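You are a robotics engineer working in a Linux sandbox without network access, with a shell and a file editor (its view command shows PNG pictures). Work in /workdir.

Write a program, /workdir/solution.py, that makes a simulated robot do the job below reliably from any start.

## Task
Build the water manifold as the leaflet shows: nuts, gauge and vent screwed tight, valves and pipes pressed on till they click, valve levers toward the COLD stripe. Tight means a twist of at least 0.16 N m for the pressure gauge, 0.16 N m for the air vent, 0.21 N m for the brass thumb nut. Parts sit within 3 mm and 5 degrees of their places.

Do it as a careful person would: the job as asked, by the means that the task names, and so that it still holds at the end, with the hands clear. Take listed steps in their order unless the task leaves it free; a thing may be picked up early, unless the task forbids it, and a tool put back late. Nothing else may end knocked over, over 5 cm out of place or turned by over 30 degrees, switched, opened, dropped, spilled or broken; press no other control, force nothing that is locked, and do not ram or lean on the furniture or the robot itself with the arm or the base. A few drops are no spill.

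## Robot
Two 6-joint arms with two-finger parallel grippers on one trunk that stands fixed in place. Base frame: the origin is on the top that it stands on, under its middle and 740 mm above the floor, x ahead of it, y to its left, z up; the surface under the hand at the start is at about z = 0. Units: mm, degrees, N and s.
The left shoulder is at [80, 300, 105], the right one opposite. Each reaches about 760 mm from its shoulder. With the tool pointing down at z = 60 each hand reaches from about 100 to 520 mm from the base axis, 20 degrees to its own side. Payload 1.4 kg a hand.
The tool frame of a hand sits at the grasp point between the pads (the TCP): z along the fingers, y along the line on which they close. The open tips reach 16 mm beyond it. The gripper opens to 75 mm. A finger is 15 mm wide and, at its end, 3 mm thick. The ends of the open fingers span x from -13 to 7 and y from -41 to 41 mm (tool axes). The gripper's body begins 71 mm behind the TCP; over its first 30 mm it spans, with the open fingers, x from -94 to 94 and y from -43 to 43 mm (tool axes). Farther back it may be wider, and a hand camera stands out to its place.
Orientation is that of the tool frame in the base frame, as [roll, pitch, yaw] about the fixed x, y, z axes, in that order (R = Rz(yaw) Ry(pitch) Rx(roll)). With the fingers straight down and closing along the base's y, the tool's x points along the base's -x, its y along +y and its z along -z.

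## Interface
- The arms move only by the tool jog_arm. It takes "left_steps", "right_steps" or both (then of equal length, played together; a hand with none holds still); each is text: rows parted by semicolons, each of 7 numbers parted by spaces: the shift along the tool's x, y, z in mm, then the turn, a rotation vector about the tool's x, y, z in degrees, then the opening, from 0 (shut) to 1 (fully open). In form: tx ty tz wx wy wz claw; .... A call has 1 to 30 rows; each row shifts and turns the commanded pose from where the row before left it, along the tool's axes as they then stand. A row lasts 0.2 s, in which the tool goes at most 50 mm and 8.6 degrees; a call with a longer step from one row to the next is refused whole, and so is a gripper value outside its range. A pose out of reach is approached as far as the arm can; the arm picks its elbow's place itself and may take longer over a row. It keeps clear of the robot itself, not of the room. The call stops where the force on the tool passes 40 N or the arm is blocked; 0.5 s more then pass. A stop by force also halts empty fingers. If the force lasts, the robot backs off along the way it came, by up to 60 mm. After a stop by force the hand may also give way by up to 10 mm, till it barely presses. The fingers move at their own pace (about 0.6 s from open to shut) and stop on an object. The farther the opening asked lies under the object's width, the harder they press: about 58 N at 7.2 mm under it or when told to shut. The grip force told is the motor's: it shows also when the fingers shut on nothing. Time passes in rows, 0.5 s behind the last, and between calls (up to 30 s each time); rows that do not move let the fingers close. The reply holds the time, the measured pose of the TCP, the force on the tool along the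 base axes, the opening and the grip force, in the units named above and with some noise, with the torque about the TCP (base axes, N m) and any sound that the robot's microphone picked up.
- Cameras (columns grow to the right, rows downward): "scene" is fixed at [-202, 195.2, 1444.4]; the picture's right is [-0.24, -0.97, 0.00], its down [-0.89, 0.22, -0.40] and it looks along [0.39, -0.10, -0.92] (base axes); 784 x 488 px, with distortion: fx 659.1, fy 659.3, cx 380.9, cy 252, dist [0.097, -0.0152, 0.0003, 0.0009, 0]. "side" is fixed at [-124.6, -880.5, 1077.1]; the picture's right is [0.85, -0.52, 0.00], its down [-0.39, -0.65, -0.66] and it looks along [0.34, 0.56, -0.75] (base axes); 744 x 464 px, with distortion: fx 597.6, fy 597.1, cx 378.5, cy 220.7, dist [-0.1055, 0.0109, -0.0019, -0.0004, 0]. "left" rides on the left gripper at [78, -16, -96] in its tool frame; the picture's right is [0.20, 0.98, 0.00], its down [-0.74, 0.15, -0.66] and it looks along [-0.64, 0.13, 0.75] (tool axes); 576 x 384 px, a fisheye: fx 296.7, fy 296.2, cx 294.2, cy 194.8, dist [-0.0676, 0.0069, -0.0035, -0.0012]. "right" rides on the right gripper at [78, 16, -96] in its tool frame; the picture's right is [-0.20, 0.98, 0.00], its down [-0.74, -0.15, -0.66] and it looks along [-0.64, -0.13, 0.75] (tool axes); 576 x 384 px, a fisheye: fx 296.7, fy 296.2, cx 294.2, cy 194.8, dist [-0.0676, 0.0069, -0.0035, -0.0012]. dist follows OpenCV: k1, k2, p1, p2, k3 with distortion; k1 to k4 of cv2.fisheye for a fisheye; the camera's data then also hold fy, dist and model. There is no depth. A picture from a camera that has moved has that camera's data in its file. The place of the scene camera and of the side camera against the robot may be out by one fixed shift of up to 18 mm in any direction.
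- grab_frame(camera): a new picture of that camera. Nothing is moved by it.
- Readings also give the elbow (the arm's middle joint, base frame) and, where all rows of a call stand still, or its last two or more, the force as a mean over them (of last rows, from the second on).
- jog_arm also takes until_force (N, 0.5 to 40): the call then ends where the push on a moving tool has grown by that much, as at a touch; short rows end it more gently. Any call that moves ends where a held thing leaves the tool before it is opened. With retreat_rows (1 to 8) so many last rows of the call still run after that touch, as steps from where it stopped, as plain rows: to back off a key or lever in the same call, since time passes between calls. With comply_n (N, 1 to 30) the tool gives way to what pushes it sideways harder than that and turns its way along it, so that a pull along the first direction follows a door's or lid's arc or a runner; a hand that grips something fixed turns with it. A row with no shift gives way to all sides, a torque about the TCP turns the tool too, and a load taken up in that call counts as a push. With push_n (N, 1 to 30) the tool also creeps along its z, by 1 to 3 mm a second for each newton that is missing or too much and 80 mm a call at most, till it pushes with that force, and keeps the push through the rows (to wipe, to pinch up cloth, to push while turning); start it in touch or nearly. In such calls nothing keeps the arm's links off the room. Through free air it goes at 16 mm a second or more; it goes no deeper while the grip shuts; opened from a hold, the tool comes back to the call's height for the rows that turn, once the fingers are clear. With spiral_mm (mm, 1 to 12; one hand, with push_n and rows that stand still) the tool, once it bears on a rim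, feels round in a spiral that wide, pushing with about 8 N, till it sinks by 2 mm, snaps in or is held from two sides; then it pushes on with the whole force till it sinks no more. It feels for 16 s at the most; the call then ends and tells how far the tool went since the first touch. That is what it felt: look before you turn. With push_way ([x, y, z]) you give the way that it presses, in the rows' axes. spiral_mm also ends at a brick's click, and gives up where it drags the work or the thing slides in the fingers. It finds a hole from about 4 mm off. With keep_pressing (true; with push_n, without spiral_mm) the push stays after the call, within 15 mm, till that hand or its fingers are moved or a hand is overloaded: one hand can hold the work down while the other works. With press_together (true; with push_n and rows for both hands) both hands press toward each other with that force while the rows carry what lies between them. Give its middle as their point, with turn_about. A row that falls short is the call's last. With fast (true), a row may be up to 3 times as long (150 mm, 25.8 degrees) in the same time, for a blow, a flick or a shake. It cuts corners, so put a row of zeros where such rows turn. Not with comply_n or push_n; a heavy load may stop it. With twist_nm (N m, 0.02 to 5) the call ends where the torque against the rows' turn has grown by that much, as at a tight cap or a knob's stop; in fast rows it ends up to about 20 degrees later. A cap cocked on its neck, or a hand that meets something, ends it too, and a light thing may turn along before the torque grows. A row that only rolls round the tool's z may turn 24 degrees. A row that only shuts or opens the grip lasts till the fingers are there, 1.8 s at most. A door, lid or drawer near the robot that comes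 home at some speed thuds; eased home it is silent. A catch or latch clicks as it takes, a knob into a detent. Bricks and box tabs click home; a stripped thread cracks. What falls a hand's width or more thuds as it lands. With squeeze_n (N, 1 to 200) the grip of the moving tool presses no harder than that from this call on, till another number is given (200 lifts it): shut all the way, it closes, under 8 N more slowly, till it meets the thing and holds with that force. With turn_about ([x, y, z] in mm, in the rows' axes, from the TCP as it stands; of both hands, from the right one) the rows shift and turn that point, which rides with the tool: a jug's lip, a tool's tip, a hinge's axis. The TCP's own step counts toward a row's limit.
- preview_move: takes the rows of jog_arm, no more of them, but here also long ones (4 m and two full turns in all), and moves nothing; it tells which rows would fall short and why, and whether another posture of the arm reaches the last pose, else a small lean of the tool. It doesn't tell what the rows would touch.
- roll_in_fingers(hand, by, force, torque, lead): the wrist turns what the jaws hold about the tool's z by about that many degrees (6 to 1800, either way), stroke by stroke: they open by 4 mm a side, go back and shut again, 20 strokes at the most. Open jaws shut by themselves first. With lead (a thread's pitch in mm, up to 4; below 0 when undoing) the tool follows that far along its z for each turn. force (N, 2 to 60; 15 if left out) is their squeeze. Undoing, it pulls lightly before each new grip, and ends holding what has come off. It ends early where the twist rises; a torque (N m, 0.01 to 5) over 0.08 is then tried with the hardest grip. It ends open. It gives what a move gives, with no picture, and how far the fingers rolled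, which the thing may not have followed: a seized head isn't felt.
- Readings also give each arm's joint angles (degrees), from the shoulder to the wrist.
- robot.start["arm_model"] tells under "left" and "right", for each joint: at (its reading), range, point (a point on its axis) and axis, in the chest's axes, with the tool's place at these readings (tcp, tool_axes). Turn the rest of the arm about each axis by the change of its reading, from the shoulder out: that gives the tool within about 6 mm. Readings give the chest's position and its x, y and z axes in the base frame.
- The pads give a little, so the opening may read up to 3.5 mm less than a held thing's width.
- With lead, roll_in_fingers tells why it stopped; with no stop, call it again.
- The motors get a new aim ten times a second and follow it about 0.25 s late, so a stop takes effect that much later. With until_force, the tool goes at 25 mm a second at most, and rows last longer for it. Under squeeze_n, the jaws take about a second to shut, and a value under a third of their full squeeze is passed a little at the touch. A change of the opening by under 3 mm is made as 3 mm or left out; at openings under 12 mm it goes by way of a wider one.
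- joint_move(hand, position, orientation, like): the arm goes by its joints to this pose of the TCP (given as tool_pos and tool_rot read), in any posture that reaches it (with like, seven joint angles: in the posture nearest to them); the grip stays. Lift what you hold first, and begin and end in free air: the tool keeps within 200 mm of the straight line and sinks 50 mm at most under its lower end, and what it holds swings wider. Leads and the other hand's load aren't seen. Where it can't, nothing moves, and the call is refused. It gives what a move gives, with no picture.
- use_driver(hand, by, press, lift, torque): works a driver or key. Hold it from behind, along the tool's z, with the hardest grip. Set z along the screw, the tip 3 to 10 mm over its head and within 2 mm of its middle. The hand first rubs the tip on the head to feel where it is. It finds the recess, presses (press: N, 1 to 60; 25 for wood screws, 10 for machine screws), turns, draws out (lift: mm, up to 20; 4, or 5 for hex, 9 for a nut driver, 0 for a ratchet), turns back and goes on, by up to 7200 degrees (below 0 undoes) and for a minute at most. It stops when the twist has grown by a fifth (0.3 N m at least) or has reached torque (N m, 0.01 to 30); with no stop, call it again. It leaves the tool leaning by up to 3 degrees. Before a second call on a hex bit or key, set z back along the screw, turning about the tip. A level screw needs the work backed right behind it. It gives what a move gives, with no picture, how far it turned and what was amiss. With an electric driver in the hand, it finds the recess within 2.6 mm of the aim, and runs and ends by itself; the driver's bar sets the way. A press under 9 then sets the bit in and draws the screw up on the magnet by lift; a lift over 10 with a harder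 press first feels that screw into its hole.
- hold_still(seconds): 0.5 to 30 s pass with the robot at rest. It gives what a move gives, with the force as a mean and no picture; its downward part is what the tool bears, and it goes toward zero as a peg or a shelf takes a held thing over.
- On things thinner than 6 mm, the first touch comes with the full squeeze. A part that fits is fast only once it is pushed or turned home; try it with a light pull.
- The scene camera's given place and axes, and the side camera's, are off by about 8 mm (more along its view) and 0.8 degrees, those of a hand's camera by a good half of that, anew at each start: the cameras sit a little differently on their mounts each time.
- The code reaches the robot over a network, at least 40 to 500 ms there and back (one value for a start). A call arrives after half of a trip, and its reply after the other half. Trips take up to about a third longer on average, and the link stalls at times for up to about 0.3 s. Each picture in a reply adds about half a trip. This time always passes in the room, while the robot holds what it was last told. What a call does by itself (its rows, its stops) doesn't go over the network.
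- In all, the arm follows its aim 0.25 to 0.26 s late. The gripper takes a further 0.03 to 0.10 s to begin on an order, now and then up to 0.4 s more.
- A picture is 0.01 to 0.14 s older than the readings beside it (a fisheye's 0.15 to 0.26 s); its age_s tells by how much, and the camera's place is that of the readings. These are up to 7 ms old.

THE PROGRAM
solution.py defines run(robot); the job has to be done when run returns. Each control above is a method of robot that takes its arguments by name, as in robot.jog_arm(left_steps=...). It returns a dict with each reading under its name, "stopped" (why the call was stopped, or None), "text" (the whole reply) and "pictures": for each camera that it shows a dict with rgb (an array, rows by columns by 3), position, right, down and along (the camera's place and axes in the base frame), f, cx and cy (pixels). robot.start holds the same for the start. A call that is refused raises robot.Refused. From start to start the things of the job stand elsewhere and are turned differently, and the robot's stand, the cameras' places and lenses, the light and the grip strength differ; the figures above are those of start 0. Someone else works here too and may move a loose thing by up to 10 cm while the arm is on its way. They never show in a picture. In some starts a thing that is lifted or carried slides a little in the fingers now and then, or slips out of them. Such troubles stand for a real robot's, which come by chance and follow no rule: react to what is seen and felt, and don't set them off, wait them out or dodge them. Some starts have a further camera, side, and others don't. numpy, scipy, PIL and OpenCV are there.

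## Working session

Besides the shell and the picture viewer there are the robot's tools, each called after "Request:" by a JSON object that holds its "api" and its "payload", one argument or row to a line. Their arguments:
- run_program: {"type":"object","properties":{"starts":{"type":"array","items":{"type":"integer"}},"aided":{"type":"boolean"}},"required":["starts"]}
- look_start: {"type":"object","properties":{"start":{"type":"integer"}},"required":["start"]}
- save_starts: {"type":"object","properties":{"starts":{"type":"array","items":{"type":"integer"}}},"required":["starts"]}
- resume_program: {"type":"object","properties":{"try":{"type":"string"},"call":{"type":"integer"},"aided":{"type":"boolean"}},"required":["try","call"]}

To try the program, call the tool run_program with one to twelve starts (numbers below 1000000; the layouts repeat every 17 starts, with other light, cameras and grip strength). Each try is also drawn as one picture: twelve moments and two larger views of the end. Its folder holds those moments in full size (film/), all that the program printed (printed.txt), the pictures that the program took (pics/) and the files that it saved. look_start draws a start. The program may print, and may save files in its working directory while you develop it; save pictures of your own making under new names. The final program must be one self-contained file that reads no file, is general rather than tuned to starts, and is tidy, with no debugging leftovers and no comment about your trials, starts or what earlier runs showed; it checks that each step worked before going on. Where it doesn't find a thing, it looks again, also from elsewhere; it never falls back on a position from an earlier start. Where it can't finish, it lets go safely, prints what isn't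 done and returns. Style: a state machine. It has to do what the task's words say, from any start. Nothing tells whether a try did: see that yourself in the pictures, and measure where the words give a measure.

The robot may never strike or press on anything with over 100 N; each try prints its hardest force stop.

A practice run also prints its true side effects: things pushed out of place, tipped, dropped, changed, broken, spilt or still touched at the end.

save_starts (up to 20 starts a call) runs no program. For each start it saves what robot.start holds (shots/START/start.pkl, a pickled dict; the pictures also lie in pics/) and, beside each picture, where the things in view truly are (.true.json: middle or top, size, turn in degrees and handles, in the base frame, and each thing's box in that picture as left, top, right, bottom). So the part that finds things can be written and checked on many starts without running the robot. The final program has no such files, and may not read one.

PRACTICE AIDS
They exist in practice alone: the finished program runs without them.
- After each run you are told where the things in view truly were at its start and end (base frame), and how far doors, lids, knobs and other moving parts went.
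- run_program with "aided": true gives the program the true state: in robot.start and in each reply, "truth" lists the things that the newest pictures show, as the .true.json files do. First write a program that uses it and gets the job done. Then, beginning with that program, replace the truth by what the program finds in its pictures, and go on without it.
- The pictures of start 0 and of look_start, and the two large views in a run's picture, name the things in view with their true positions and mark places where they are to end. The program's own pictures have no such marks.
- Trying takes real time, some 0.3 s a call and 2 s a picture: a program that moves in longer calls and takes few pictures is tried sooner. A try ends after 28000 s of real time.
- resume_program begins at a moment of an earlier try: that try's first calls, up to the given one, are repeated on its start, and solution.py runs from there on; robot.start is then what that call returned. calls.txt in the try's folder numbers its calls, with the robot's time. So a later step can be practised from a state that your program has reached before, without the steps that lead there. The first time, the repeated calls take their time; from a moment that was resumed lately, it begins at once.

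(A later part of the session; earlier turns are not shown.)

```bash
cd /workdir; cat src/08_bench.py
```

```text
# --------------------------------------------------------------------- what is on the table

CHART_STEP = 4
CHART = np.dstack([map_places()[::CHART_STEP, ::CHART_STEP], np.zeros(np.array(MAP_SHAPE) // CHART_STEP)])
OWN_SPACE = (CHART[..., 0] < 440) & (np.abs(CHART[..., 1]) < 390)
SURE = 0.45
LOOK_NOISE = np.diag([0.8, 0.8, 0.8, 0.4, 0.4, 0.4]) ** 2


def merged(*estimates):
    """The pose and the information that several pairs of pose and information come to."""
    base = estimates[0][0]
    total = sum(information for _, information in estimates)
    pull = sum(information @ untwist(inv(base) @ T) for T, information in estimates)
    return base @ twist(np.linalg.solve(total + 1e-3 * np.eye(6), pull)), total


@dataclass(eq=False)
class Part:
    """A loose part, and what the looks since it last moved have told about its pose.

    Where the last look had it sunk into the table, it is the arm that is off by as much. A bar's
    backing is how much more of its outline has been seen this way round than end for end.
    """
    kind: Kind
    pose: np.ndarray
    quality: float = 0.0
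    hole: tuple = None
    failures: int = 0
    sunk: float = 0.0
    backing: float = 0.0
    handled: bool = False
    information: np.ndarray = field(default_factory=lambda: np.zeros((6, 6)))

    @property
    def centre(self):
        return apply(self.pose, self.kind.middle)

    @property
    def body(self):
        return self.kind.solids, self.pose

    def askew(self, skew):
        """The pose to which fingers that come a little askew, by this rotation vector, turn the part."""
        pose = turned_about(self.centre, skew) @ self.pose
        lowest = [apply(T, self.kind.hull)[:, 2].min() for T in (self.pose, pose)]
        return shift(z=0.6 * (lowest[0] - lowest[1])) @ pose

    def move(self, pose, quality):
        self.pose, self.quality, self.sunk, self.information = pose, quality, 0.0, np.zeros((6, 6))

    def turn_by(self, symmetry):
        """Describes the same place of the part in another of its equal frames."""
        R = np.kron(np.eye(2), symmetry[:3, :3])
        R[:3, 3:] = np.radians(np.cross(symmetry[:3, 3], symmetry[:3, :3].T).T)
        self.pose, self.information = self.pose @ symmetry, R.T @ self.information @ R

    def turn_toward(self, pose, frames):
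        poses = self.pose @ frames
        turns = [gap(T, pose)[1] for T in poses] + 2 * angle_between(poses[:, :3, 2], pose[:3, 2])
        self.turn_by(frames[turns.argmin()])

    def update(self, sighting):
        kind, pose, told = self.kind, sighting.pose, sighting.fit.information
        estimates = [(pose, told @ np.linalg.inv(np.eye(6) + LOOK_NOISE @ told) + belief(pose, 30, 15))]
        distance, angle = gap(self.pose, pose)
        if distance < 7 and angle < 14:
            estimates.append((self.pose, 0.3 * self.information))
        else:
            self.quality = 0.0
        pose, self.information = merged(*estimates)
        rest, level = kind.resting(pose)
        if level:
            pose = merged((pose, self.information), (rest, belief(rest, (1e3, 1e3, 1.5), (0.3, 0.3, 1e3))))[0]
        self.sunk = max(0.0, -apply(pose, kind.hull)[:, 2].min())
        self.pose, self.quality = shift(z=self.sunk) @ pose, max(self.quality, sighting.quality)

    def clashes_with(self, other):
        """Whether this part and another one, or a sighting, claim the same room."""
        if CLAMP in (self.kind, other.kind) and NUT in (self.kind, other.kind):
            return False
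        mine = apply(self.pose, self.kind.middle + 0.6 * (self.kind.hull - self.kind.middle))
        theirs = apply(other.pose, other.kind.middle + 0.6 * (other.kind.hull - other.kind.middle))
        return norm(mine[:, None] - theirs).min() < 5


@dataclass(frozen=True)
class Joint:
    """How a part goes onto its seat. Heights are those of its foot above the seat.

    Out of line it first touches at the height entry; within the radius play it slips on. Led to the
    height probe, it is felt to be on if it gets below the height caught. A part that is laid is
    pushed by its bias along the plate's x, so that clamps stay off the coloured bands of the bars.
    A thread takes so many degrees and so much travel, and is then tried with a twist well over tight.
    """
    way: str
    entry: float
    probe: float
    caught: float
    play: float
    twist: float = 0.0
    degrees: float = 1.0
    travel: float = 0.0
    bias: float = 0.0


@dataclass(eq=False)
class Step:
    """One part of the leaflet. It is placed once the part is on its seat, and done once it is fast."""
    panel: int
    kind: Kind
    seat: np.ndarray
    joint: Joint
    carrier: "Step" = None
    placed: bool = False
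    fast: bool = False
    done: bool = False
    failures: int = 0
    fastenings: int = 0
    turned: float = 0.0
    skew: float = 0.0

    @property
    def flaw(self):
        """What the part has still to become, if anything."""
        return "fitted" if not self.placed else "fast" if not self.fast else "straight" * int(abs(self.skew) > 5)

    @property
    def rise(self):
        """How high the part still stands above its seat, by the turns that it has had."""
        return 0.0 if self.fast else self.joint.travel * max(1 - self.turned / self.joint.degrees, 0.0)

    def solids(self):
        return [solid.placed(self.seat) for solid in self.kind.solids]


def leaflet():
    rows, ends = ((RED, BAR_Y), (BLUE, -BAR_Y)), (-SADDLE_X, SADDLE_X)
    bars = {colour: Step(2, BARS[colour], shift(0, y, 13.7), Joint("lay", 27, 11, 19.5, 2.0, bias=0.6))
            for colour, y in rows}
    clamps = [Step(3, CLAMP, shift(x, 0, 41.8), Joint("lay", 25, 11, 16.5, 1.3, bias=2.5 * np.sign(x))) for x in ends]
    nuts = [Step(4, NUT, shift(x, 0, 53.8), Joint("screw", 13, 4, 8.2, 1.3, 0.36, 2190, 7.4)) for x in ends]
    nipple = Joint("screw", 11.5, 1, 8.6, 1.8, 0.4, 1068, 4.4)
    fittings = [Step(5, kind, shift(NIPPLE_X, y, 48), nipple, bars[colour])
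                for kind, (colour, y) in zip((VENT, GAUGE), rows)]
    valves = [Step(6 + (colour == BLUE), VALVES[colour], shift(x, y, 48), Joint("press", 19.5, 7, 13.5, 2.5),
                   bars[colour]) for colour, y in rows for x in STUB_XS]
    pipes = [Step(8, PIPES[valve.kind.solids[1].colour], shift(z=35) @ valve.seat, Joint("press", 21, 8, 13.5, 1.5),
                  valve) for valve in valves]
    return [*bars.values(), *clamps, *nuts, *fittings, *valves, *pipes]


class Chart:
    """Where the table has been seen to be bare, where it is blocked, and where a look may be worthwhile."""

    def __init__(self):
        self.seen, self.wood, self.ridges = np.zeros((3, *CHART.shape[:2]))
        self.stood_on = np.zeros(CHART.shape[:2], bool)
        self.interest = 1.0 * in_workspace(CHART)

    def note(self, view, bodies, weight=1.0):
        uv = view.project(CHART)
        shows = view.inside(uv, 8) & (sample(view.mask(bodies + view.cover, 5).astype(np.uint8), uv) == 0)
        trust = weight * shows * (unit(view.eye - CHART)[..., 2] - 0.35).clip(0)
        mm = view.focal[0] / max(view.eye[2], 250)
        light = np.log(cv2.GaussianBlur(view.rgb[..., 1].astype(np.float32), (0, 0), 1.8 * mm) + 4)
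        grooves = cv2.morphologyEx(light, cv2.MORPH_BLACKHAT, square(2 * round(7 * mm) + 1))
        self.seen += trust
        self.wood += trust * (view.colours(uv)[..., WOOD] > 0.5)
        self.ridges += trust * sample(cv2.GaussianBlur(np.minimum(grooves, 0.4), (0, 0), 5.5 * mm), uv)
        self.interest *= 1 - 0.9 * shows * sight_value(view.eye, CHART)

    def mark(self, bodies):
        """Notes that what hides the table here is no wall, and forgets what has been taken for the table."""
        fresh = (grown(height_map(bodies), 20)[::CHART_STEP, ::CHART_STEP] > 0) & ~self.stood_on
        self.seen[fresh] = self.wood[fresh] = self.ridges[fresh] = 0
        self.stood_on |= fresh

    def bare(self, speckled=False):
        """Where there is nothing but table. Specks and thin lines on it are mostly grain or shadow."""
        known = self.stood_on | (self.seen > 0)
        rough = ((self.wood < 0.6 * self.seen) | (self.ridges > 0.07 * self.seen)).astype(np.uint8)
        if speckled:
            rough &= cv2.dilate(cv2.morphologyEx(rough, cv2.MORPH_OPEN, square(3)), square(5))
        return known & (rough == 0)

    def blocked(self):
        """The leaflet, the walls and any other wide stretch that is not seen to be table."""
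        other = (~OWN_SPACE & ~self.stood_on & (self.wood <= 0.6 * self.seen)).astype(np.uint8)
        return cv2.morphologyEx(cv2.morphologyEx(other, cv2.MORPH_CLOSE, square(3)), cv2.MORPH_OPEN, square(7)) > 0

    def walls(self):
        """Heights of what blocks the table. They rise away from the robot, as a leaning leaflet does."""
        blocked = self.blocked()
        total = np.cumsum(blocked, 0)
        run = total - np.maximum.accumulate(np.where(blocked, 0, total), 0)
        heights = np.where(blocked, 40 + 1.7 * run * CHART_STEP * CELL, 0)
        return np.kron(heights, np.ones((CHART_STEP, CHART_STEP))).astype(np.float32)

    def wonder(self, place, radius):
        """Makes a look round a place worthwhile."""
        self.interest = np.maximum(self.interest, np.exp(-norm(CHART[..., :2] - place[:2]) / radius))


class Bench:
    """The plate with what has been built on it, the rack and the loose parts."""

    def __init__(self):
        self.plate, self.rack, self.loose, self.steps = None, None, [], leaflet()
        self.chart, self.dropped, self.mishaps, self.leeway = Chart(), set(), [], 0.0

    def assembly(self, without=()):
        """The solids of the plate and of all that is on it, in the plate's frame."""
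        return PLATE.solids + [solid for step in self.steps if step.placed and step not in without
                               for solid in step.solids]

    def built(self, without=()):
        return [] if self.plate is None else [(self.assembly(without), self.plate)]

    def bodies(self, without=()):
        rack = [] if self.rack is None else [(RACK_WOOD, self.rack)]
        return self.built(without) + rack + [part.body for part in self.loose if part not in without]

    def heights(self, without=()):
        """The height map of all but some loose parts or a step, in which things are slimmer by the leeway."""
        return np.maximum(-grown(-height_map(self.bodies(without)), self.leeway), self.chart.walls())

    def parts(self, kind):
        return [part for part in self.loose if part.kind is kind]

    def lacking(self, kind, quality=0.0):
        """How many more parts of a kind are needed than have been seen that well.

        One that has escaped the fingers time and again may be a mere shadow, and is left out for a while.
        """
        return (sum(step.kind is kind and not step.placed for step in self.steps)
                - sum(part.quality >= quality and (part.handled or part.failures % 4 < 3) for part in self.parts(kind)))

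    def lose(self, part):
        self.loose.remove(part)
        self.chart.wonder(part.centre, 110)

    def drop(self, kind, place):
        self.dropped.add(kind)
        self.chart.wonder(place, 130)

    def on_plate(self, part):
        return (np.abs(apply(inv(self.plate), part.centre)[:2]) < (185, 95)).all()

    def absorb(self, view, reach):
        """Brings the known parts within reach of a view up to date, adds new ones, and returns both."""
        self.dropped = {kind for kind in self.dropped if self.lacking(kind, SURE) > 0}
        evidence = Evidence(view)
        if self.dropped or any(self.on_plate(part) and not part.hole for part in self.loose):
            evidence.explain(self.built())
        else:
            evidence.hide(view.mask(self.built(), 3))
        seen, doubted = self.find_rack(evidence, reach), {}
        for part in sorted((part for part in self.loose if not part.hole), key=lambda part: -part.kind.radius):
            sighting = Sighting(evidence, part.kind, Fit(part.pose, None))
            if sighting.visible > 0.3 and norm(part.centre - view.eye) < reach + part.kind.radius:
                sighting = examine(evidence, part.kind, part.pose, self.bodies([part]))
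                if not sighting.confirms(part):
                    doubted[part] = sighting
                    continue
                part.update(sighting)
                seen.append(part)
            evidence.hide(view.mask([part.body], 3))
        others = self.built() + [part.body for part in seen]
        needed = [step.kind for step in self.steps if not step.placed]
        pipes = [kind for kind in PIPES.values() if kind in self.dropped or kind in (part.kind for part in doubted)]
        odd = [part for part in doubted if part.failures or part.handled and not part.kind.resting(part.pose)[1]]
        fallen = (self.dropped | {part.kind for part in odd}) - set(BARS.values())
        ground = -grown(-height_map(self.bodies(doubted)), 5)
        for kinds in (BARS.values(), SMALL_KINDS + pipes):
            wanted = [kind for kind in kinds if kind in needed]
            for sighting in recognise(evidence, wanted, others, reach, fallen, ground):
                seen += self.admit(sighting, doubted)
        for part, sighting in doubted.items():
            if part in self.loose and part not in seen:
                if sighting.refuted:
                    self.lose(part)
                elif sighting.clear and sighting.quality > 0.6 * part.quality:
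                    part.update(sighting)
                    seen.append(part)
        seen = [part for part in seen if part in self.loose]
        for part in seen:
            if part.kind in BARS.values():
                self.find_inlet(evidence, part)
        self.chart.mark(self.bodies([part for part in self.loose if part.quality < SURE and not part.hole]))
        self.chart.note(view, self.bodies())
        return seen

    def admit(self, sighting, doubted):
        """Takes in a newly recognised part, unless one that has been seen better is in its place."""
        rivals = [part for part in self.loose if part.clashes_with(sighting)]
        if any(part.quality > 1.2 * sighting.quality and not (part in doubted and doubted[part].refuted)
               for part in rivals):
            return []
        if any(step.placed and Part(step.kind, self.plate @ step.seat).clashes_with(sighting)
               for step in self.steps if step.kind not in BARS.values() or sighting.kind not in self.dropped):
            return []
        strays = [part for part, doubt in doubted.items()
                  if part.handled and doubt.refuted and norm(part.centre - sighting.centre) < 120]
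        known = [part for part in rivals + strays if part.kind is sighting.kind]
        part = known[0] if known else Part(sighting.kind, sighting.pose)
        self.loose = [other for other in self.loose if other not in (*rivals, part)] + [part]
        doubted.pop(part, None)
        before = part.pose
        part.move(sighting.pose, 0.0)
        part.update(sighting)
        if part.handled or part.backing:
            part.turn_toward(before, part.kind.likenesses)
        return [part]

    def find_inlet(self, evidence, bar):
        """Weighs one more look at which end of a bar is its inlet."""
        kept, flipped = (examine(evidence, bar.kind, T, self.bodies([bar]), (5, 3, 2)).fit
                         for T in bar.pose @ bar.kind.likenesses)
        bar.backing += kept.score * kept.count - flipped.score * flipped.count
        if bar.backing < 0:
            bar.turn_by(bar.kind.over)
            bar.backing *= -1

    def find_top(self, part):
        """Settles which side is the top of a clamp, nut or pipe, which look the same either way up.

        A clamp that is found on its edge has tipped off its nearest neighbour, with its top away from that.
        """
        top, ways = part.pose[:3, 2], [other.centre - part.centre for other in self.loose if other is not part]
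        tipped = part.kind is CLAMP and not part.handled and abs(top[2]) < 0.5 and ways
        if part.kind in (CLAMP, NUT, *PIPES.values()) and (top @ min(ways, key=norm) > 0 if tipped else top[2] < -0.5):
            part.turn_by(part.kind.over)

    def find_rack(self, evidence, reach):
        """Places the rack by the pipes that are still in it, and returns these if they are seen."""
        racked = [part for part in self.loose if part.hole]
        holes = RACK_HOLES if self.rack is None else tuple(sorted(part.hole for part in racked))
        if not holes:
            return []
        kind, view, sighting = rack_kind(holes), evidence.view, None
        others = self.built() + [part.body for part in self.loose if not part.hole]
        if self.rack is not None:
            sighting = Sighting(evidence, kind, Fit(self.rack, None))
            if sighting.visible > 0.4 and norm(self.rack[:3, 3] - view.eye) < reach + 80:
                prior = belief(self.rack, (15, 15, 2), (0.5, 0.5, 2))
                sighting = Sighting(evidence, kind, fit(view, kind.solids, self.rack, prior, others, (10, 6, 3, 2)))
            elif racked[0].quality > 0:
                evidence.hide(view.mask([part.body for part in racked], 4))
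                return []
        if sighting is None or sighting.fit.count == 0 or sighting.share < 0.2:
            if sighting is not None and sighting.fit.count and sighting.refuted and racked[0].quality > 0:
                self.chart.wonder(self.rack[:3, 3], 110)
                for part in racked:
                    part.quality = 0.0
            sighting = next((found for found in recognise(evidence, [kind], others, reach + 80)
                             if found.visible > 0.9), None)
        if sighting is None or not sighting.clear:
            return []
        if self.rack is None:
            racked = [Part(PIPES[hole[0]], sighting.pose, hole=hole) for hole in holes]
            self.loose += racked
        self.rack = levelled(sighting.pose)
        for part in racked:
            part.move(self.rack @ shift(*part.hole[1:], 8), max(sighting.quality, SURE))
            part.sunk = -sighting.pose[2, 3]
        evidence.hide(view.mask([part.body for part in racked], 3))
        return racked
```

```bash
cd /workdir; cat src/10_skills.py
```

```text
# ------------------------------------------------------------------- moving, looking, gripping

SLIDES = np.array([twist([x, 0, z, 0, angle, 0])
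                   for x, z, angle in grid(range(-9, 10, 3), range(-6, 16, 3), range(-24, 25, 6))])


@dataclass
class Hold:
    """A part between the fingers of a hand, with its pose in the tool's frame and how well it shows.

    Until it has been seen there, it may also sit in one of the poses maybe.
    """
    hand: Hand
    part: Part
    grasp: np.ndarray
    width: float
    score: float = 1.0
    span: float = 0.0
    maybe: tuple = ()

    @property
    def pose(self):
        return self.hand.tool @ self.grasp

    @property
    def empty(self):
        return self.hand.width < 0.5 * self.width

    def tool_for(self, pose):
        return pose @ inv(self.grasp)


class Crew:
    """Both hands at the bench. Only one is busy at a time, while the other waits high up."""

    def __init__(self, robot):
        self.robot, self.bench = robot, Bench()
        self.hands = [Hand(robot, name) for name in SIDE]
        self.busy, self.hold, self.floor = self.hands[0], None, 130.0
        self.chance, self.plate_confirmed = np.random.default_rng(0), False

    def other(self, hand):
        return self.hands[hand is self.hands[0]]

    def terrain(self, hand, without=()):
        return Terrain(self.bench.heights(without), hand.arm, self.floor)

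    def load(self, hand):
        return apply(self.hold.grasp, self.hold.part.kind.hull) if self.hold and self.hold.hand is hand else None

    def go(self, hand, q, opening=None):
        """Takes an arm to a posture by a free way, where its fingers are to have the given opening.

        An arm that has been waiting is anchored first, since any stop changes the commanded poses of both.
        """
        if q is not PARKED:
            self.park(self.other(hand))
            if hand is not self.busy:
                hand.anchor()
            self.busy = hand
        terrain, load = self.terrain(hand), self.load(hand)
        if opening is not None and (terrain.admits(hand.q[None], opening, NEAR)[0] or opening < hand.opening):
            hand.opening = opening
        width = round(hand.width) if load is not None else hand.opening
        path = find_path(terrain, hand.q, q, width, load)
        if path is None:
            raise Setback(f"the {hand.name} arm has no free way")
        hand.follow(path, lambda postures: terrain.admits(postures, width, ROOMY, load), 80 if load is None else 42)
        if opening is not None and hand.opening != opening:
            hand.set_opening(opening)

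    def park(self, hand):
        if np.abs(hand.q - PARKED).max() > 8:
            self.go(hand, PARKED)

    def go_above(self, hand, tool, opening=None):
        """Goes to just short of a pose that is to be reached with a run-up. Empty fingers open fully if they can."""
        q = hand.joints_for(tool, -1.0) - DOWNWARD * FRICTION_LEAD * RUN_UP[0]
        q = np.clip(q, LIMITS[:, 0] + 1.5, LIMITS[:, 1] - 1.5)
        if opening is not None and self.terrain(hand).admits(q[None], FULL_OPENING, NEAR)[0]:
            opening = FULL_OPENING
        self.go(hand, q, opening)

    def go_and_face(self, hands, target, distances, steepness, bearing=None):
        """Points the camera of the first of these hands that can at a target, and returns that hand."""
        heights = self.bench.heights()
        for distance, hand in itertools.product(distances, hands):
            q, steep = viewpoints(hand.arm, target, distance)
            load, terrain = self.load(hand), Terrain(heights, hand.arm, self.floor)
            ok = terrain.admits(q, FULL_OPENING, WIDE, load) & (hand.arm.room(q) > 4) & (steep < 62)
            if ok.any():
                q, eyes = q[ok], (hand.arm.frames(q[ok])[-1] @ hand.mount)[:, :3, 3]
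                sight = target + unit(eyes - target)[:, None] * np.arange(40, 160, 10)[:, None]
                cost = (8 * np.abs(steep[ok] - steepness) + 0.1 * travel_cost(q, hand.q)
                        + 400 * (heights[cells(sight[..., :2])] > sight[..., 2]).any(1)
                        + 120 * ~terrain.admits(q, FULL_OPENING, ROOMY, load))
                if bearing is not None:
                    cost += 4 * np.abs(wrap(heading(target - eyes) - heading(target - shoulder(hand.side)) - bearing))
                for posture in q[np.argsort(cost)][:12:4]:
                    if find_path(terrain, hand.q, posture, FULL_OPENING, load) is not None:
                        self.go(hand, posture, FULL_OPENING if load is None else None)
                        return hand
        return None

    def go_exploring(self):
        """Takes a camera to where it sees most of what is of interest. Returns its hand, if there is any such."""
        chart, heights, best = self.bench.chart, self.bench.heights(), (1.2, None, None)
        interest = cv2.blur(chart.interest * (heights[::CHART_STEP, ::CHART_STEP] < 170), (4, 4))[::4, ::4]
        points, weights = CHART[::4, ::4][interest > 0.04], interest[interest > 0.04] ** 1.5
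        for hand in self.hands if len(points) else ():
            q = np.vstack([self.chance.uniform([-110, -40, 30, 0, 30, -115], [110, 50, 140, 86, 150, 115], (2500, 6)),
                           viewpoints(hand.arm, points[weights.argmax()], 300)[0][::3]])
            q = q[Terrain(heights, hand.arm, self.floor).admits(q, FULL_OPENING, ROOMY)][-900:]
            if len(q):
                gains = hand.coverage(q, points) @ weights
                gains /= 1 + travel_cost(q, hand.q) / 3000 + 0.5 * (hand is not self.busy)
                best = max(best, (gains.max(), hand, q[gains.argmax()]), key=lambda option: option[0])
        _, hand, q = best
        if hand is not None:
            chart.interest *= 1 - 0.5 * np.vstack([hand.coverage(q[None], row) for row in CHART])
            self.go(hand, q, FULL_OPENING)
        return hand

    def overview(self, picture):
        """The view of the fixed camera, in which the robot is left out."""
        view = View(picture, given_pose(picture), wood_tone([picture["rgb"]]))
        view.cover = [(STAND, np.eye(4))] + [body for hand in self.hands for body in arm_bodies(hand.side, hand.q)]
        return view

    def view_of(self, hand, picture, q, slack):
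        view = hand.view_of(picture, q, slack)
        view.cover += [(STAND, np.eye(4)), *arm_bodies(-hand.side, PARKED)]
        return view

    def look(self, hand):
        """A new view from a hand's camera, in which a part that the hand holds has been found anew."""
        view = self.view_of(hand, hand.picture(), hand.q, hand.slack)
        if self.load(hand) is not None:
            self.feel(view)
            view.cover.append((self.hold.part.kind.solids, self.hold.pose))
        return view

    def feel(self, view):
        """Measures how the held part sits between the fingers, where it may have slid."""
        hold, kind, tool = self.hold, self.hold.part.kind, self.hold.hand.tool
        if hold.empty:
            raise Setback(f"the {kind.name} has slipped out")
        others = self.bench.bodies()

        def fitted(pose):
            lever = np.eye(6)
            lever[:3, 3:] = np.radians(np.cross(np.eye(3), apply(inv(pose), tool[:3, 3])).T)
            prior = lever.T @ belief(pose, (2.0, 0.6, 2.0), (1.5, 2.0, 1.5 if kind.radius > 50 else 3.0), tool) @ lever
            return fit(view, kind.solids, pose, prior, others, (12, 7, 4, 2, 2))

        found = max((fitted(tool @ grasp) for grasp in (hold.grasp, *hold.maybe)), key=lambda each: each.score)
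        if found.score < min(hold.score - 0.08, 0.55):
            poses = tool @ SLIDES @ hold.grasp
            votes = Evidence(view).weigh(kind, poses)[0][:, 0]
            slid = max((fitted(pose) for pose in poses[np.argsort(-votes)[:9:3]]), key=lambda each: each.score)
            found = slid if slid.score > found.score + 0.08 else found
        hold.grasp, hold.score, hold.maybe = inv(tool) @ found.pose, found.score, ()

    def take(self, part, plan, terrain):
        """From just above a part, goes down, shuts the fingers on it and lifts it."""
        kind, hand, width = part.kind, plan.hand, plan.width
        planned = part.askew(plan.skew) @ plan.hold
        tool, above = shift(z=-part.sunk) @ planned, hovering(hand.arm, planned, top_of(kind, part.pose))
        hand.opening = widest_opening(terrain, planned, width)
        hand.settle(above, 2.0)
        stopped = hand.glide(tool) or hand.tool[2, 3] - tool[2, 3] > 3 and hand.glide(tool)
        blocked = bool(stopped) or hand.tool[2, 3] - tool[2, 3] > 5
        off = untwist(inv(hand.tool) @ tool) * [1, 0, 1, 0, 1, 0]
        if not blocked:
            hand.set_opening(0)
        if blocked or not -5 < hand.width - width < 4 + 3 * plan.makeshift:
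            part.quality = 0.0
            self.withdraw(hand, widest_opening(terrain, planned, max(width, hand.width * (not blocked))), above)
            raise Setback(f"the fingers did not get hold of the {kind.name}")
        self.bench.loose.remove(part)
        self.hold = Hold(hand, part, twist(off) @ inv(plan.hold), hand.width)
        self.hold.maybe = (twist(off) @ inv(planned) @ part.pose,) if plan.skew.any() else ()
        hand.carry(kind.weight, apply(self.hold.grasp, kind.middle))
        clear = lifted(tool, draw_of(part)) if part.hole else above
        part.hole, part.handled = None, True
        if hand.glide(clear, 12, rest=True):
            raise Setback(f"the {kind.name} does not come up")

    def drag(self, hand, part, tools):
        """Draws a part along with shut fingers that run through these poses."""
        before, after = leaned(hand.arm, shift(z=top_of(part.kind, part.pose) + 12) @ tools[[0, -1]])
        self.go(hand, hand.joints_for(before, 0.0), 0)
        part.move(shift(*0.85 * (tools[-1] - tools[0])[:3, 3]) @ part.pose, 0.0)
        part.handled = True
        if not hand.glide(tools[0], 6):
            hand.sweep(tools, 2.0)
        hand.glide(after, rest=True)

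    def withdraw(self, hand, opening, above):
        """Opens the fingers gently and lifts them clear."""
        hand.relax()
        hand.set_opening(opening)
        hand.carry(0.0, np.zeros(3))
        hand.glide(above, 10, rest=True)

    def release(self, without=()):
        """Lets go of the held part where it is."""
        hand, kind, width, pose = self.hold.hand, self.hold.part.kind, self.hold.width, self.hold.pose
        self.hold = None
        opening = widest_opening(self.terrain(hand, without), lifted(hand.tool, GRIP_SLACK), width)
        self.withdraw(hand, opening, hovering(hand.arm, hand.tool, top_of(kind, pose)))

    def let_go(self):
        """Lowers a part that is still held onto whatever is under it, and opens the fingers."""
        if self.hold is not None:
            hand, part = self.hold.hand, self.hold.part
            points = apply(self.hold.pose, part.kind.hull)
            fall = (points[:, 2] - self.bench.heights()[cells(points[:, :2])]).min()
            with contextlib.suppress(Setback):
                hand.glide(shift(z=-max(fall, 0)) @ hand.tool, 10)
            part.move(self.hold.pose, 0.0)
            self.bench.loose.append(part)
            self.release([part])

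    def set_down(self, pose, rest):
        """Takes the held part to a pose on the table, after a look that the place is free, and lets go."""
        hold, hand, part = self.hold, self.hold.hand, self.hold.part
        self.go_above(hand, leaned(hand.arm, lifted(hold.tool_for(pose), 12)))
        self.bench.absorb(self.look(hand), 260)
        if grown(self.bench.heights(), 8)[cells(apply(pose, part.kind.hull)[:, :2])].max() > 1:
            raise Setback(f"the place for the {part.kind.name} is not free")
        hand.settle(lifted(hold.tool_for(pose), 7), 4.5)
        hand.glide(lifted(hold.tool_for(pose), -1.5), 4)
        stays = np.allclose(pose, rest)
        part.move(shift(*(hold.pose - pose)[:2, 3]) @ rest, SURE if stays else 0.0)
        self.bench.loose.append(part)
        self.release([part])
```

```bash
cd /workdir; for x in "020_start311 505 560" "021_start327 1040 1100"; do set -- $x; echo == $1; awk -F'[][]' -v a=$2 -v b=$3 '$2>=a && $2<=b' runs/$1/say.txt | cut -c1-150; done; echo; echo "valve presses: foot at peck, exert levels"; cat runs/02[0-2]_start*/say.txt | awk '/ENTER/{v=($0 ~ /valve/)} v && /peck/{p=$0} v && /exert 22/{e=$0} v && /upside down/ && /##/{print "UP", p, e}' | cut -c1-170
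```

```text
== 020_start311
[515]    #56 took q0.78 [391.6, -147.0, 48.0] width 15.0 F [-0.5, -0.1, -2.2]
[515] CARRY 18:blue pipe 
[515]    #57 feel 0.75 [-0.7, -0.2, -0.4] [-0.0, -0.8, 0.4]
[515] ENTER 18:blue pipe 
[519]    #58 feel 0.76 [-0.2, 0.0, 0.3] [0.0, 0.1, -0.0]
[519]    #58 seat [('assembly', 0.64, 826), ('blue valve', 0.7, 55)] [0.6, 1.8, 1.2, -0.3, -0.0, 0.9]
[524]    peck [0.6, 0.0, 4.6] tilt 28 F [3.1, 6.2, 2.6]
[525]    pressed False [-0.2, 0.4, 1.7]
[530] CHECK 18:blue pipe 
[530]    #59 seat [('assembly', 0.62, 914), ('blue valve', 0.49, 83)] [-0.2, 0.8, 1.1, -0.2, -0.0, 0.0]
[530]    placed? fit 0.89 n75 share 0.84 vis 1.00 [-0.2, 0.2, 0.7, -0.1, -0.3, 0.2] turned 0 fast False
[530]    truth red pipe tail [263.3, -52.7, 48.0] -24 0 [8.0, 88.0] plate [380.0, 117.0] -66.0
[530] FASTEN 18:blue pipe 
[536]    anchor False
[539]    #60 seat [('assembly', 0.57, 743), ('blue valve', 0.53, 43)] [0.3, 0.6, -0.3, -0.1, -0.0, 0.1]
[546]    exert 26 tool [327.9, 130.9, 173.8] F [-1.3, 1.4, 21.8]
[548]    ! ['thumb', 'bear_down', 'exert'] heard: snap
[548]    exert 34 tool [330.3, 129.3, 171.3] F [-1.6, 0.0, 27.2]
[549]    exert 0 tool [333.4, 128.0, 180.7] F [-2.5, 1.7, 0.2]
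[554]    thumbed True
[554] CHECK 18:blue pipe 
[555]    #61 seat [('assembly', 0.56, 851), ('blue valve', 0.46, 79)] [-0.3, 0.5, -0.3, -0.0, 0.0, 0.3]
[555]    placed? fit 0.83 n28 share 0.82 vis 1.00 [-0.2, -0.3, -0.2, -0.1, -0.3, 0.1] turned 0 fast True
[555]    truth red pipe tail [263.3, -52.7, 48.0] -24 0 [8.0, 88.0] plate [380.0, 117.0] -66.0
[555] PICK 10:red valve ([313.7, -395.8, 13.3], 0.73)
[555]    route right grip 150  tilt 30 finish 999 onward 26
== 021_start327
[1050]    #119 took q0.82 [390.7, -145.8, 48.0] width 14.8 F [-0.1, 0.0, -2.9]
[1050] CARRY 18:blue pipe 
[1050]    #120 feel 0.72 [0.0, -0.4, -0.7] [-0.0, -0.5, 0.8]
[1050] ENTER 18:blue pipe 
[1054]    #121 feel 0.78 [-0.3, 0.0, 0.3] [0.0, 0.2, -0.1]
[1054]    #121 seat [('assembly', 0.58, 583), ('blue valve', 0.27, 56)] [-0.5, 0.6, 1.7, -0.2, 0.1, -0.1]
[1058]    peck [-0.6, 1.5, 6.1] tilt 29 F [2.9, 4.7, 3.2]
[1059]    pressed False [0.3, 0.6, -0.1]
[1063] CHECK 18:blue pipe 
[1063]    #122 seat [('assembly', 0.52, 721), ('blue valve', 0.11, 69)] [-0.3, 0.3, 1.1, -0.1, 0.1, 0.0]
[1063]    placed? fit 0.90 n67 share 0.86 vis 1.00 [-1.3, -1.3, 0.1, 0.2, -0.3, 0.2] turned 0 fast False
[1063]    truth red pipe tail [250.8, 103.6, 48.0] -1 0 [8.0, 88.0] plate [330.0, 104.0] -89.0
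[1063] FASTEN 18:blue pipe 
[1068]    anchor False
[1072]    #123 seat [('assembly', 0.58, 781), ('blue valve', 0.26, 50)] [0.4, -0.2, 0.1, 0.3, -0.0, -0.0]
[1077]    ! ['thumb', 'bear_down', 'exert'] heard: snap
[1077]    exert 26 tool [281.8, 136.8, 174.7] F [1.1, 1.3, 24.3]
[1078]    exert 0 tool [286.7, 132.8, 180.8] F [-2.3, 2.5, 0.1]
[1082]    thumbed True
[1082] CHECK 18:blue pipe 
[1083]    #124 seat [('assembly', 0.59, 971), ('blue valve', 0.52, 64)] [-0.7, -0.7, -1.0, 0.4, -0.2, -0.3]
[1083]    placed? fit 0.80 n54 share 0.79 vis 1.00 [0.0, -0.0, -0.4, -0.1, -0.2, -0.0] turned 0 fast True
[1083]    truth red pipe tail [250.8, 103.6, 48.0] -1 0 [8.0, 88.0] plate [330.0, 104.0] -89.0
[1083] PICK 11:blue valve ([225.1, -147.9, 10.8], 0.77)
[1083]    route right grip 152  tilt 0 finish 999 onward 48
[1089]    anchor False
[1100]    #125 took q0.77 [224.2, -148.3, 11.0] width 37.2 F [0.2, -1.3, -2.7]
[1100] CARRY 11:blue valve 
[1100]    #126 feel 0.63 [0.5, 0.1, -1.6] [-0.2, 0.4, 0.0]
[1100]    stop at [234.2, -94.0, 12.5]

valve presses: foot at peck, exert levels
UP [1110]    peck [-0.4, 0.7, 6.0] tilt 0 F [1.0, -0.1, 0.9] [1112]    exert 22 tool [185.7, 7.5, 88.1] F [-0.6, 1.0, 19.8]
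UP [1058]    peck [-0.8, 0.5, 7.4] tilt 10 F [0.6, 1.3, 1.0] [1061]    exert 22 tool [280.2, 66.8, 92.4] F [0.8, 1.0, 22.1]
UP [408]    peck [-0.5, 0.0, 7.9] tilt 1 F [0.7, 0.1, 1.7] [411]    exert 22 tool [256.8, 119.0, 87.8] F [0.5, -0.9, 24.1]
UP [1094]    peck [-0.9, 1.1, 7.2] tilt 0 F [0.4, 0.7, 0.6] [1096]    exert 22 tool [279.4, 136.5, 87.0] F [0.0, 2.2, 22.5]
UP [1057]    peck [-0.5, -0.9, 7.3] tilt 0 F [0.3, -0.7, 1.1] [1060]    exert 22 tool [265.6, 15.4, 88.0] F [1.2, -0.3, 23.2]
UP [555]    peck [-1.0, -0.7, 9.0] tilt 10 F [0.9, 0.0, 2.4] [557]    exert 22 tool [278.9, 65.5, 93.4] F [1.3, 0.5, 21.8]
UP [747]    peck [-0.7, -1.0, 7.0] tilt 1 F [0.7, 0.8, 0.9] [749]    exert 22 tool [281.5, 63.8, 93.2] F [0.7, 0.6, 23.9]
UP [1111]    peck [-0.7, -0.0, 7.2] tilt 0 F [2.0, 0.5, 0.3] [1114]    exert 22 tool [259.6, 180.8, 94.5] F [1.8, -1.5, 24.2]
UP [823]    peck [-0.6, 0.8, 7.3] tilt 9 F [1.3, -0.6, 0.9] [826]    exert 22 tool [367.0, 132.7, 94.6] F [0.9, -0.1, 23.4]
UP [1299]    peck [-1.4, 0.6, 7.7] tilt 9 F [2.6, -0.7, 1.1] [1301]    exert 22 tool [363.9, 133.9, 95.6] F [-1.2, 1.2, 23.1]
UP [1366]    peck [-0.1, -0.4, 8.3] tilt 1 F [0.4, -0.5, 0.0] [1369]    exert 22 tool [293.5, -13.0, 91.8] F [-2.1, -2.3, 18.1]
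```

```bash
cd /workdir; cat src/09_planning.py
```

```text
# -------------------------------------------------------------------- choosing grips and stops

NEVER = 1e6
WIDE_GAP, NARROW_GAP = 20, 10
GRIP_SLACK, STOP_COST = 2.0, 16.0
SKEWS = np.array([0 * UP, *(yaw * UP + roll for yaw in (-24, -12, 0, 12, 24) for roll in (0 * UP, *ring(13, 0, 6)))])
FINGERTIP = np.array([0.5, 0.0, 16.0])


def tilt_of(tools):
    return angle_between(tools[..., :3, 2], -UP)


def top_of(kind, poses):
    return apply(poses, kind.hull)[..., 2].max(-1)


def opening_for(width, room):
    return min(round(width + room), FULL_OPENING)


def lifted(tools, by):
    """Tool poses moved up the way that keeps a part between the fingers."""
    closing = tools[..., :3, 1]
    way = unit(UP - closing * closing[..., 2:]) * np.asarray(by)[..., None]
    return shift(*np.moveaxis(way, -1, 0)) @ tools


def leaned(arm, tools):
    """Tool poses leaned outward a little, where the arm would not reach them otherwise."""
    poses = tools.reshape(-1, 4, 4).copy()
    across = np.cross(UP, unit((poses[:, :3, 3] - shoulder(arm.side)) * [1, 1, 0]))
    short = np.arange(len(poses))
    for _ in range(4):
        short = short[arm.reach(poses[short]) < 3]
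        if len(short):
            poses[short, :3, :3] = (Rotation.from_rotvec(-3.5 * across[short], degrees=True).as_matrix()
                                    @ poses[short, :3, :3])
    return poses.reshape(tools.shape)


def hovering(arm, tools, tops):
    """Poses above tool poses in which the fingertips are clear of parts of these heights."""
    return leaned(arm, lifted(tools, np.clip(tops + 8 - apply(tools, [FINGERTIP])[..., 0, 2], 18, 45)))


def pose_costs(terrain, tools, widths, tops, straight):
    """How awkward it is to open and shut the fingers round parts at many tool poses.

    From there the tool has to rise by the length straight without leaning, and on over the part's top.
    """
    shape, tools, arm = tools.shape[:-2], tools.reshape(-1, 4, 4), terrain.arm
    costs = np.full(len(tools), NEVER)
    index = np.flatnonzero((tools[:, 2, 2] < -0.4) & (np.abs(tools[:, 2, 1]) < 0.86))
    index = index[arm.reach(tools[index]) > 2.5]
    tools, widths, tops = tools[index], *(np.broadcast_to(each, shape).ravel()[index] for each in (widths, tops))
    q = arm.solve(tools)
    room = np.minimum(arm.room(q), arm.reach(lifted(tools, straight)))
    reached = (room > 2.5) & (arm.reach(hovering(arm, tools, tops)) > 2.5)
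    for width in np.unique(widths):
        k = np.flatnonzero(reached & (widths == width))
        k = k[terrain.admits(q[k], opening_for(width, NARROW_GAP), TIGHT)]
        costs[index[k]] = (8 * ~terrain.admits(q[k], opening_for(width, WIDE_GAP), TIGHT)
                           + 4 * ~terrain.admits(q[k], opening_for(width, WIDE_GAP), NEAR)
                           + 8 * np.exp(-room[k] / 6) + 14 * np.exp((14 - q[k, 2]) / 20)
                           + (0.3 + arm.wariness / 8) * np.maximum(q[k, 2] - 125, 0)
                           + tilt_of(tools[k]) / 12 + np.interp(np.abs(tools[k, 2, 1]), (0, 0.3, 0.4), (0, 3.6, 40)))
    return costs.reshape(shape)


def widest_opening(terrain, tool, width, rooms=(WIDE_GAP, 15, NARROW_GAP, 7)):
    """As wide an opening round a part as its surroundings allow."""
    q = terrain.arm.solve(tool[None])
    return opening_for(width, next((room for room in rooms if terrain.admits(q, opening_for(width, room), TIGHT)[0]),
                                   rooms[-1]))


def longest_arc(terrain, seat, hold, width, top, straight):
    """The longest clockwise sweep of a hold round the axis of a seat: its first angle and its span."""
    angles = np.arange(0, -720, -5.0)
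    tools = seat @ turn("z", angles) @ hold
    free = pose_costs(terrain, tools, width, top, straight) < NEVER
    free[1:] &= np.abs(np.diff(terrain.arm.solve(tools)[:, 5])) < 30
    spans = [5.0 * (np.argmin(np.r_[free[first:], False]) - 1) for first in range(72)]
    return angles[np.argmax(spans)], max(spans)


def exposure(bench, places):
    """How far places lie out toward the table's edges, off which a part that slips might roll."""
    x, y, used = places[..., 0], places[..., 1], CHART[bench.chart.stood_on][:, 1]
    return np.max([170 - x, used.min() + 60 - y, y - used.max() + 60], 0).clip(0)


def pinches(kind, pose, chance, count=2000):
    """Makeshift grips on any two spots of a part that face apart: tool poses, widths, and how unsafe they are."""
    points, normals = apply(pose, kind.skin.points), kind.skin.normals @ pose[:3, :3].T
    spots = chance.choice(np.flatnonzero(np.abs(normals[:, 2]) < 0.75), count)
    closing = unit(normals[spots] + chance.normal(0, 0.12, (count, 3)))
    tools = (shift(*points[spots].T) @ turn("z", heading(closing) - 90) @ turn("x", angle_between(closing, -UP) - 90)
             @ turn("y", chance.uniform(125, 235, count))
             @ shift(chance.uniform(-3, 4, count), 0, chance.uniform(-13, -2, count)))
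    x, y, z = np.moveaxis(apply(inv(tools), points), -1, 0)
    levels, fronts, _, backs, *_ = np.array(FINGER_SECTIONS)[::-1].T
    between = (z < FINGERTIP[2]) & (x < np.interp(z, levels, fronts)) & (x > np.interp(z, levels, backs))
    touches = []
    for s in (-1, 1):
        out = np.where(between, s * y, -1e3)
        weights = np.exp((out - out.max(1)[:, None]) / 0.6)
        facing = (s * tools[:, :3, 1] @ normals.T * (weights > 0.2)).max(1)
        touches.append([out.max(1), np.average(x, 1, weights), np.average(z, 1, weights), facing])
    one, other = np.array(touches)
    widths, askew, depth = one[0] + other[0], norm((one - other)[1:3].T), FINGERTIP[2] - np.maximum(one, other)[2]
    tools = tools @ shift(y=(other - one)[0] / 2)
    ok = ((np.abs(widths - 35) < 27) & (askew < 2 + 0.12 * widths) & (depth > 3) & (np.minimum(one, other)[3] > 0.85)
          & (apply(tools, [FINGERTIP])[:, 0, 2] > points[:, 2].min() - 4))
    costs = askew + 12 * np.exp((3 - depth) / 2.5) + 0.15 * norm(tools[:, :3, 3] - apply(pose, kind.middle))
    return tools[ok], widths[ok].round(), costs[ok]


def stops_for(bench, part, stances):
    """Many pairs of a pose in which to let go of a part and of the rest it comes to, and the room round each.

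    The stances are such pairs at the table's origin.
    """
    kind, empty = part.kind, bench.heights([part])[::CHART_STEP, ::CHART_STEP] < 1
    clean, speckled = (cv2.distanceTransform(np.pad(empty & bench.chart.bare(lax), 1).astype(np.uint8), cv2.DIST_L2, 5)
                       for lax in (False, True))
    room = np.maximum(clean, np.minimum(speckled, 2))[1:-1, 1:-1] * CHART_STEP * CELL

    def room_round(points):
        return room[tuple(index // CHART_STEP for index in cells(points[..., :2]))].min(-1)

    places = CHART[::2, ::2].reshape(-1, 3)
    places = places[(np.abs(shoulder_range(places) - 340) < 170) & (exposure(bench, places) < 85)]
    appeal = -0.12 * norm(places - bench.plate[:3, 3]) - 0.04 * norm(places - part.centre)
    appeal -= 0.1 * exposure(bench, places)
    rest, level = kind.resting(part.pose)
    stops = [[turned_about(part.centre, yaw * UP) @ rest] * 2 for yaw in range(0, 360 * bool(level), 30)]
    for stop in np.array(stances):
        footprint = thinned(apply(stop[0], kind.hull) * [1, 1, 0], kind.radius / 12)
        yaws = np.arange(0, 1 if kind.round and abs(stop[0, 2, 2]) > 0.99 else 360, 15 if kind.radius > 100 else 30)
        for spin in turn("z", yaws):
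            spare = room_round(places[:, None] + apply(spin, footprint))
            merit = np.where(spare > 12, np.minimum(spare, 70) + appeal, -np.inf)
            for _ in range(24):
                if merit.max() > -np.inf:
                    place = places[merit.argmax()]
                    stops.append(shift(*place) @ spin @ stop)
                    merit[norm(places - place) < 60] = -np.inf
    stops = np.array(stops).reshape(-1, 2, 4, 4)
    spare = room_round(apply(stops[:, 0], kind.hull))
    return stops[spare > 12], spare[spare > 12]


@dataclass
class Plan:
    """A hand and its hold on a part, in one of the part's equal frames. A makeshift only serves to get it clear."""
    hand: Hand
    symmetry: np.ndarray
    hold: np.ndarray
    width: float
    skew: np.ndarray
    makeshift: bool


class Route:
    """The cheapest chain of grips, and of stops on the table between them, from a part to its seat.

    A bold route pays no heed to small parts that lie in the fingers' way, and may brush other things.
    """

    def __init__(self, bench, hands, part, step, bold=False):
        self.bench, self.hands, self.part, self.kind, self.step = bench, hands, part, part.kind, step
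        self.bold = bold
        self.terrains = {hand: self.terrain(hand) for hand in hands}
        self.seat = bench.plate @ step.seat
        self.finish = {hand: self.seat_costs(hand, self.kind.grips, self.kind.widths).min(0)
                       + self.kind.grip_costs / 2 for hand in hands}
        self.onward, self.stops = dict(self.finish), None

    def terrain(self, hand):
        ignored = [part for part in self.bench.loose if part is self.part or self.bold and part.kind in SMALL_KINDS]
        return Terrain((self.bench.heights(ignored) - 4 * self.bold).clip(0), hand.arm, 0.0)

    def costs(self, hand, poses, holds, widths, straight=8.0):
        """For each pose of the part, each of its symmetries and each hold: how awkward that hold is there."""
        found = [np.zeros((0, len(self.kind.symmetries), len(holds)))]
        batch = max(1, 12000 // (len(self.kind.symmetries) * len(holds)))
        for some in (poses[first:first + batch] for first in range(0, len(poses), batch)):
            tools = some[:, None, None] @ self.kind.symmetries[:, None] @ holds
            found.append(self.tool_costs(hand, tools, widths, top_of(self.kind, some)[:, None, None], straight))
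        return np.concatenate(found)

    def tool_costs(self, hand, tools, widths, tops, straight):
        """How awkward tool poses are, the more so where something has gone amiss before."""
        costs = pose_costs(self.terrains[hand], tools, widths, tops, straight)
        for failed, tool in self.bench.mishaps:
            same_spot = norm(apply(tools - tool, [FINGERTIP])[..., 0, :]) < 10
            costs += 8 * (same_spot & (np.abs(tools[..., :3, 1] @ tool[:3, 1]) > 0.95))
            if failed is hand:
                costs += 10 * (np.abs((tools - tool)[..., :3, :]) < (0.25, 0.25, 0.25, 15)).all((-1, -2))
        return costs

    def grip_costs(self, hand, poses, straight=8.0):
        return self.costs(hand, poses, self.kind.grips, self.kind.widths, straight) + self.kind.grip_costs / 2

    def seat_costs(self, hand, holds, widths, above=np.eye(4)):
        costs = self.costs(hand, (above @ self.seat)[None], holds, widths, self.step.joint.entry + 6)[0]
        tilts = tilt_of(self.seat @ self.kind.symmetries[:, None] @ holds)
        if self.step.joint.way == "screw":
            return np.max([np.roll(costs, k, 0) for k in range(3)], 0) + 0.9 * tilts
        if self.step.joint.way == "press":
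            return costs + (0.25 if self.kind.round else 2.0) * np.maximum(tilts - 15, 0)
        return costs

    def add_stops(self, stances=None):
        """Works out what it costs to go on from each stop, and from each grip by way of up to three stops."""
        self.stops, room = stops_for(self.bench, self.part, stances or self.kind.stops)
        cramped = 14.0 * (room < 22) + 0.1 * exposure(self.bench, self.stops[:, 0, :3, 3])
        toppled = np.abs(self.stops[:, 0] - self.stops[:, 1]).max((1, 2)) > 0.01
        puts = {hand: self.grip_costs(hand, self.stops[:, 0]).min(1) for hand in self.hands}
        takes = {hand: puts[hand].copy() for hand in self.hands}
        for hand in self.hands:
            takes[hand][toppled] = self.grip_costs(hand, self.stops[toppled, 1]).min(1) + 10
        for _ in range(3):
            self.stop_values = STOP_COST + cramped + np.min(
                [(takes[hand] + self.onward[hand]).min(1) for hand in self.hands], 0)
            self.onward = {hand: np.minimum(self.finish[hand],
                                            (puts[hand] + self.stop_values[:, None]).min(0, initial=NEVER))
                           for hand in self.hands}

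    def pick(self, busy):
        """The plan for taking the part with one of its proper grips, or None."""
        for skews in (SKEWS[:1], SKEWS[:len(SKEWS) if self.kind in SMALL_KINDS else 1]):
            poses = np.array([self.part.askew(skew) for skew in skews])
            here = np.array([self.grip_costs(hand, poses, draw_of(self.part)) + 2 * (hand is not busy)
                             + norm(skews * [2, 2, 1])[:, None, None] for hand in self.hands])
            if here.min() < NEVER and self.stops is None and self.totals(here).min() > 2 * STOP_COST:
                self.add_stops()
            totals = self.totals(here)
            if totals.min() < NEVER:
                k, skew, symmetry, grip = np.unravel_index(totals.argmin(), totals.shape)
                return Plan(self.hands[k], self.kind.symmetries[symmetry], self.kind.grips[grip],
                            self.kind.widths[grip], skews[skew], skew > 0)
        return None

    def totals(self, here):
        return here + np.array([self.onward[hand] for hand in self.hands])[:, None, None]

    def pinch(self):
        """The plan for taking a part that lies badly in any way at all, or None. The fingers may have to brush by."""
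        part, top, chance = self.part, top_of(self.kind, self.part.pose), np.random.default_rng(self.part.failures)
        tools, widths, unsafe = map(np.concatenate, zip(*(pinches(self.kind, part.pose, chance) for _ in range(10))))
        for leeway, narrower, fewest in ((0.0, 0, 10), (0.0, 3, 10), (CELL, 3, 3), (2 * CELL, 3, 1)):
            self.bench.leeway = leeway
            self.terrains = {hand: self.terrain(hand) for hand in self.hands}
            costs = unsafe + [np.maximum(*(self.tool_costs(hand, tools, widths - less, top, draw_of(part))
                                           for less in (narrower, NARROW_GAP - 2))) for hand in self.hands]
            if (costs < NEVER).sum() >= fewest:
                k, best = np.unravel_index(costs.argmin(), costs.shape)
                return Plan(self.hands[k], np.eye(4), inv(part.pose) @ tools[best], widths[best], 0 * UP, True)
        self.bench.leeway = 0.0
        return None

    def put(self, hand, grasp, width, seat_allowed=True):
        """Where to take the held part: a stop, or None for its seat, and the symmetry to do that in.

        If it cannot be laid down in a proper way, it is laid down as it hangs. With no place for it at all,
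        the symmetry is None too.
        """
        hold = (inv(grasp) @ shift(z=-GRIP_SLACK))[None]
        stop, symmetry = self.best_place(hand, hold, width, seat_allowed)
        if symmetry is None:
            hanging = hand.tool @ grasp
            stance = on_table(self.kind.solids, shift(*-apply(hanging, self.kind.middle)) @ hanging)
            self.add_stops([(stance, self.kind.resting(stance)[0])])
            stop, symmetry = self.best_place(hand, hold, width, seat_allowed)
        return stop, symmetry

    def best_place(self, hand, hold, width, seat_allowed):
        """A part that sits deeper in the fingers than was meant is let go a little above the table."""
        options = [(NEVER, None, None)]
        for above in shift(z=np.array([0, 2, 4, 7, 10])):
            if seat_allowed:
                costs = self.seat_costs(hand, hold, width, above)[:, 0]
                options.append((costs.min(), None, self.kind.symmetries[costs.argmin()]))
            if self.stops is None and options[-1][0] > 1.6 * STOP_COST:
                self.add_stops()
            if self.stops is not None and len(self.stops):
                costs = (self.costs(hand, above @ self.stops[:, 0], hold, width)[..., 0]
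                         + np.minimum(self.stop_values, NEVER / 2)[:, None])
                k, symmetry = np.unravel_index(costs.argmin(), costs.shape)
                options.append((costs.min(), (above @ self.stops[k, 0], self.stops[k, 1]),
                                self.kind.symmetries[symmetry]))
            best = min(options, key=lambda option: option[0])
            if best[0] < NEVER / 4:
                break
        return best[1:]


def drag_stroke(bench, arm, part):
    """Tool poses in which shut fingers, laid flat over a far part, draw it a free way toward the arm, or None."""
    way, tilt, roll, beyond = grid((0, -15, 15, -30, 30), (45, 50, 55, 60), (-90, 90), (14, 6, -2, -10)).T
    frames = shift(*part.centre[:2]) @ turn("z", heading(part.centre - shoulder(arm.side)) + way)
    poses, path = inv(frames) @ part.pose, frames[:, None] @ shift(np.arange(0, -101, -10))
    tips = shift(apply(poses, part.kind.hull)[..., 0].max(-1) + beyond, 0, 6)
    tools = path @ (tips @ turn("y", 180 - tilt) @ turn("z", roll) @ shift(*-FINGERTIP))[:, None]
    heights, q = bench.heights([part]), arm.solve(tools)
    free = Terrain(heights, arm, 0.0).admits(q.reshape(-1, 6), 0, TIGHT).reshape(q.shape[:2]) & (q[..., 2] > 25)
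    free &= (heights[cells(apply(path @ poses[:, None], part.kind.hull)[..., :2])] < 1).all(-1)
    lengths = np.cumprod(free, 1).sum(1)
    best = np.argmax(8 * lengths + beyond - 0.3 * np.abs(way) - 0.5 * tilt)
    return tools[best, :lengths[best]] if lengths[best] > 3 else None


def draw_of(part):
    """How far a part has to be drawn straight up before it is free."""
    return 38.0 if part.hole else 8.0
```

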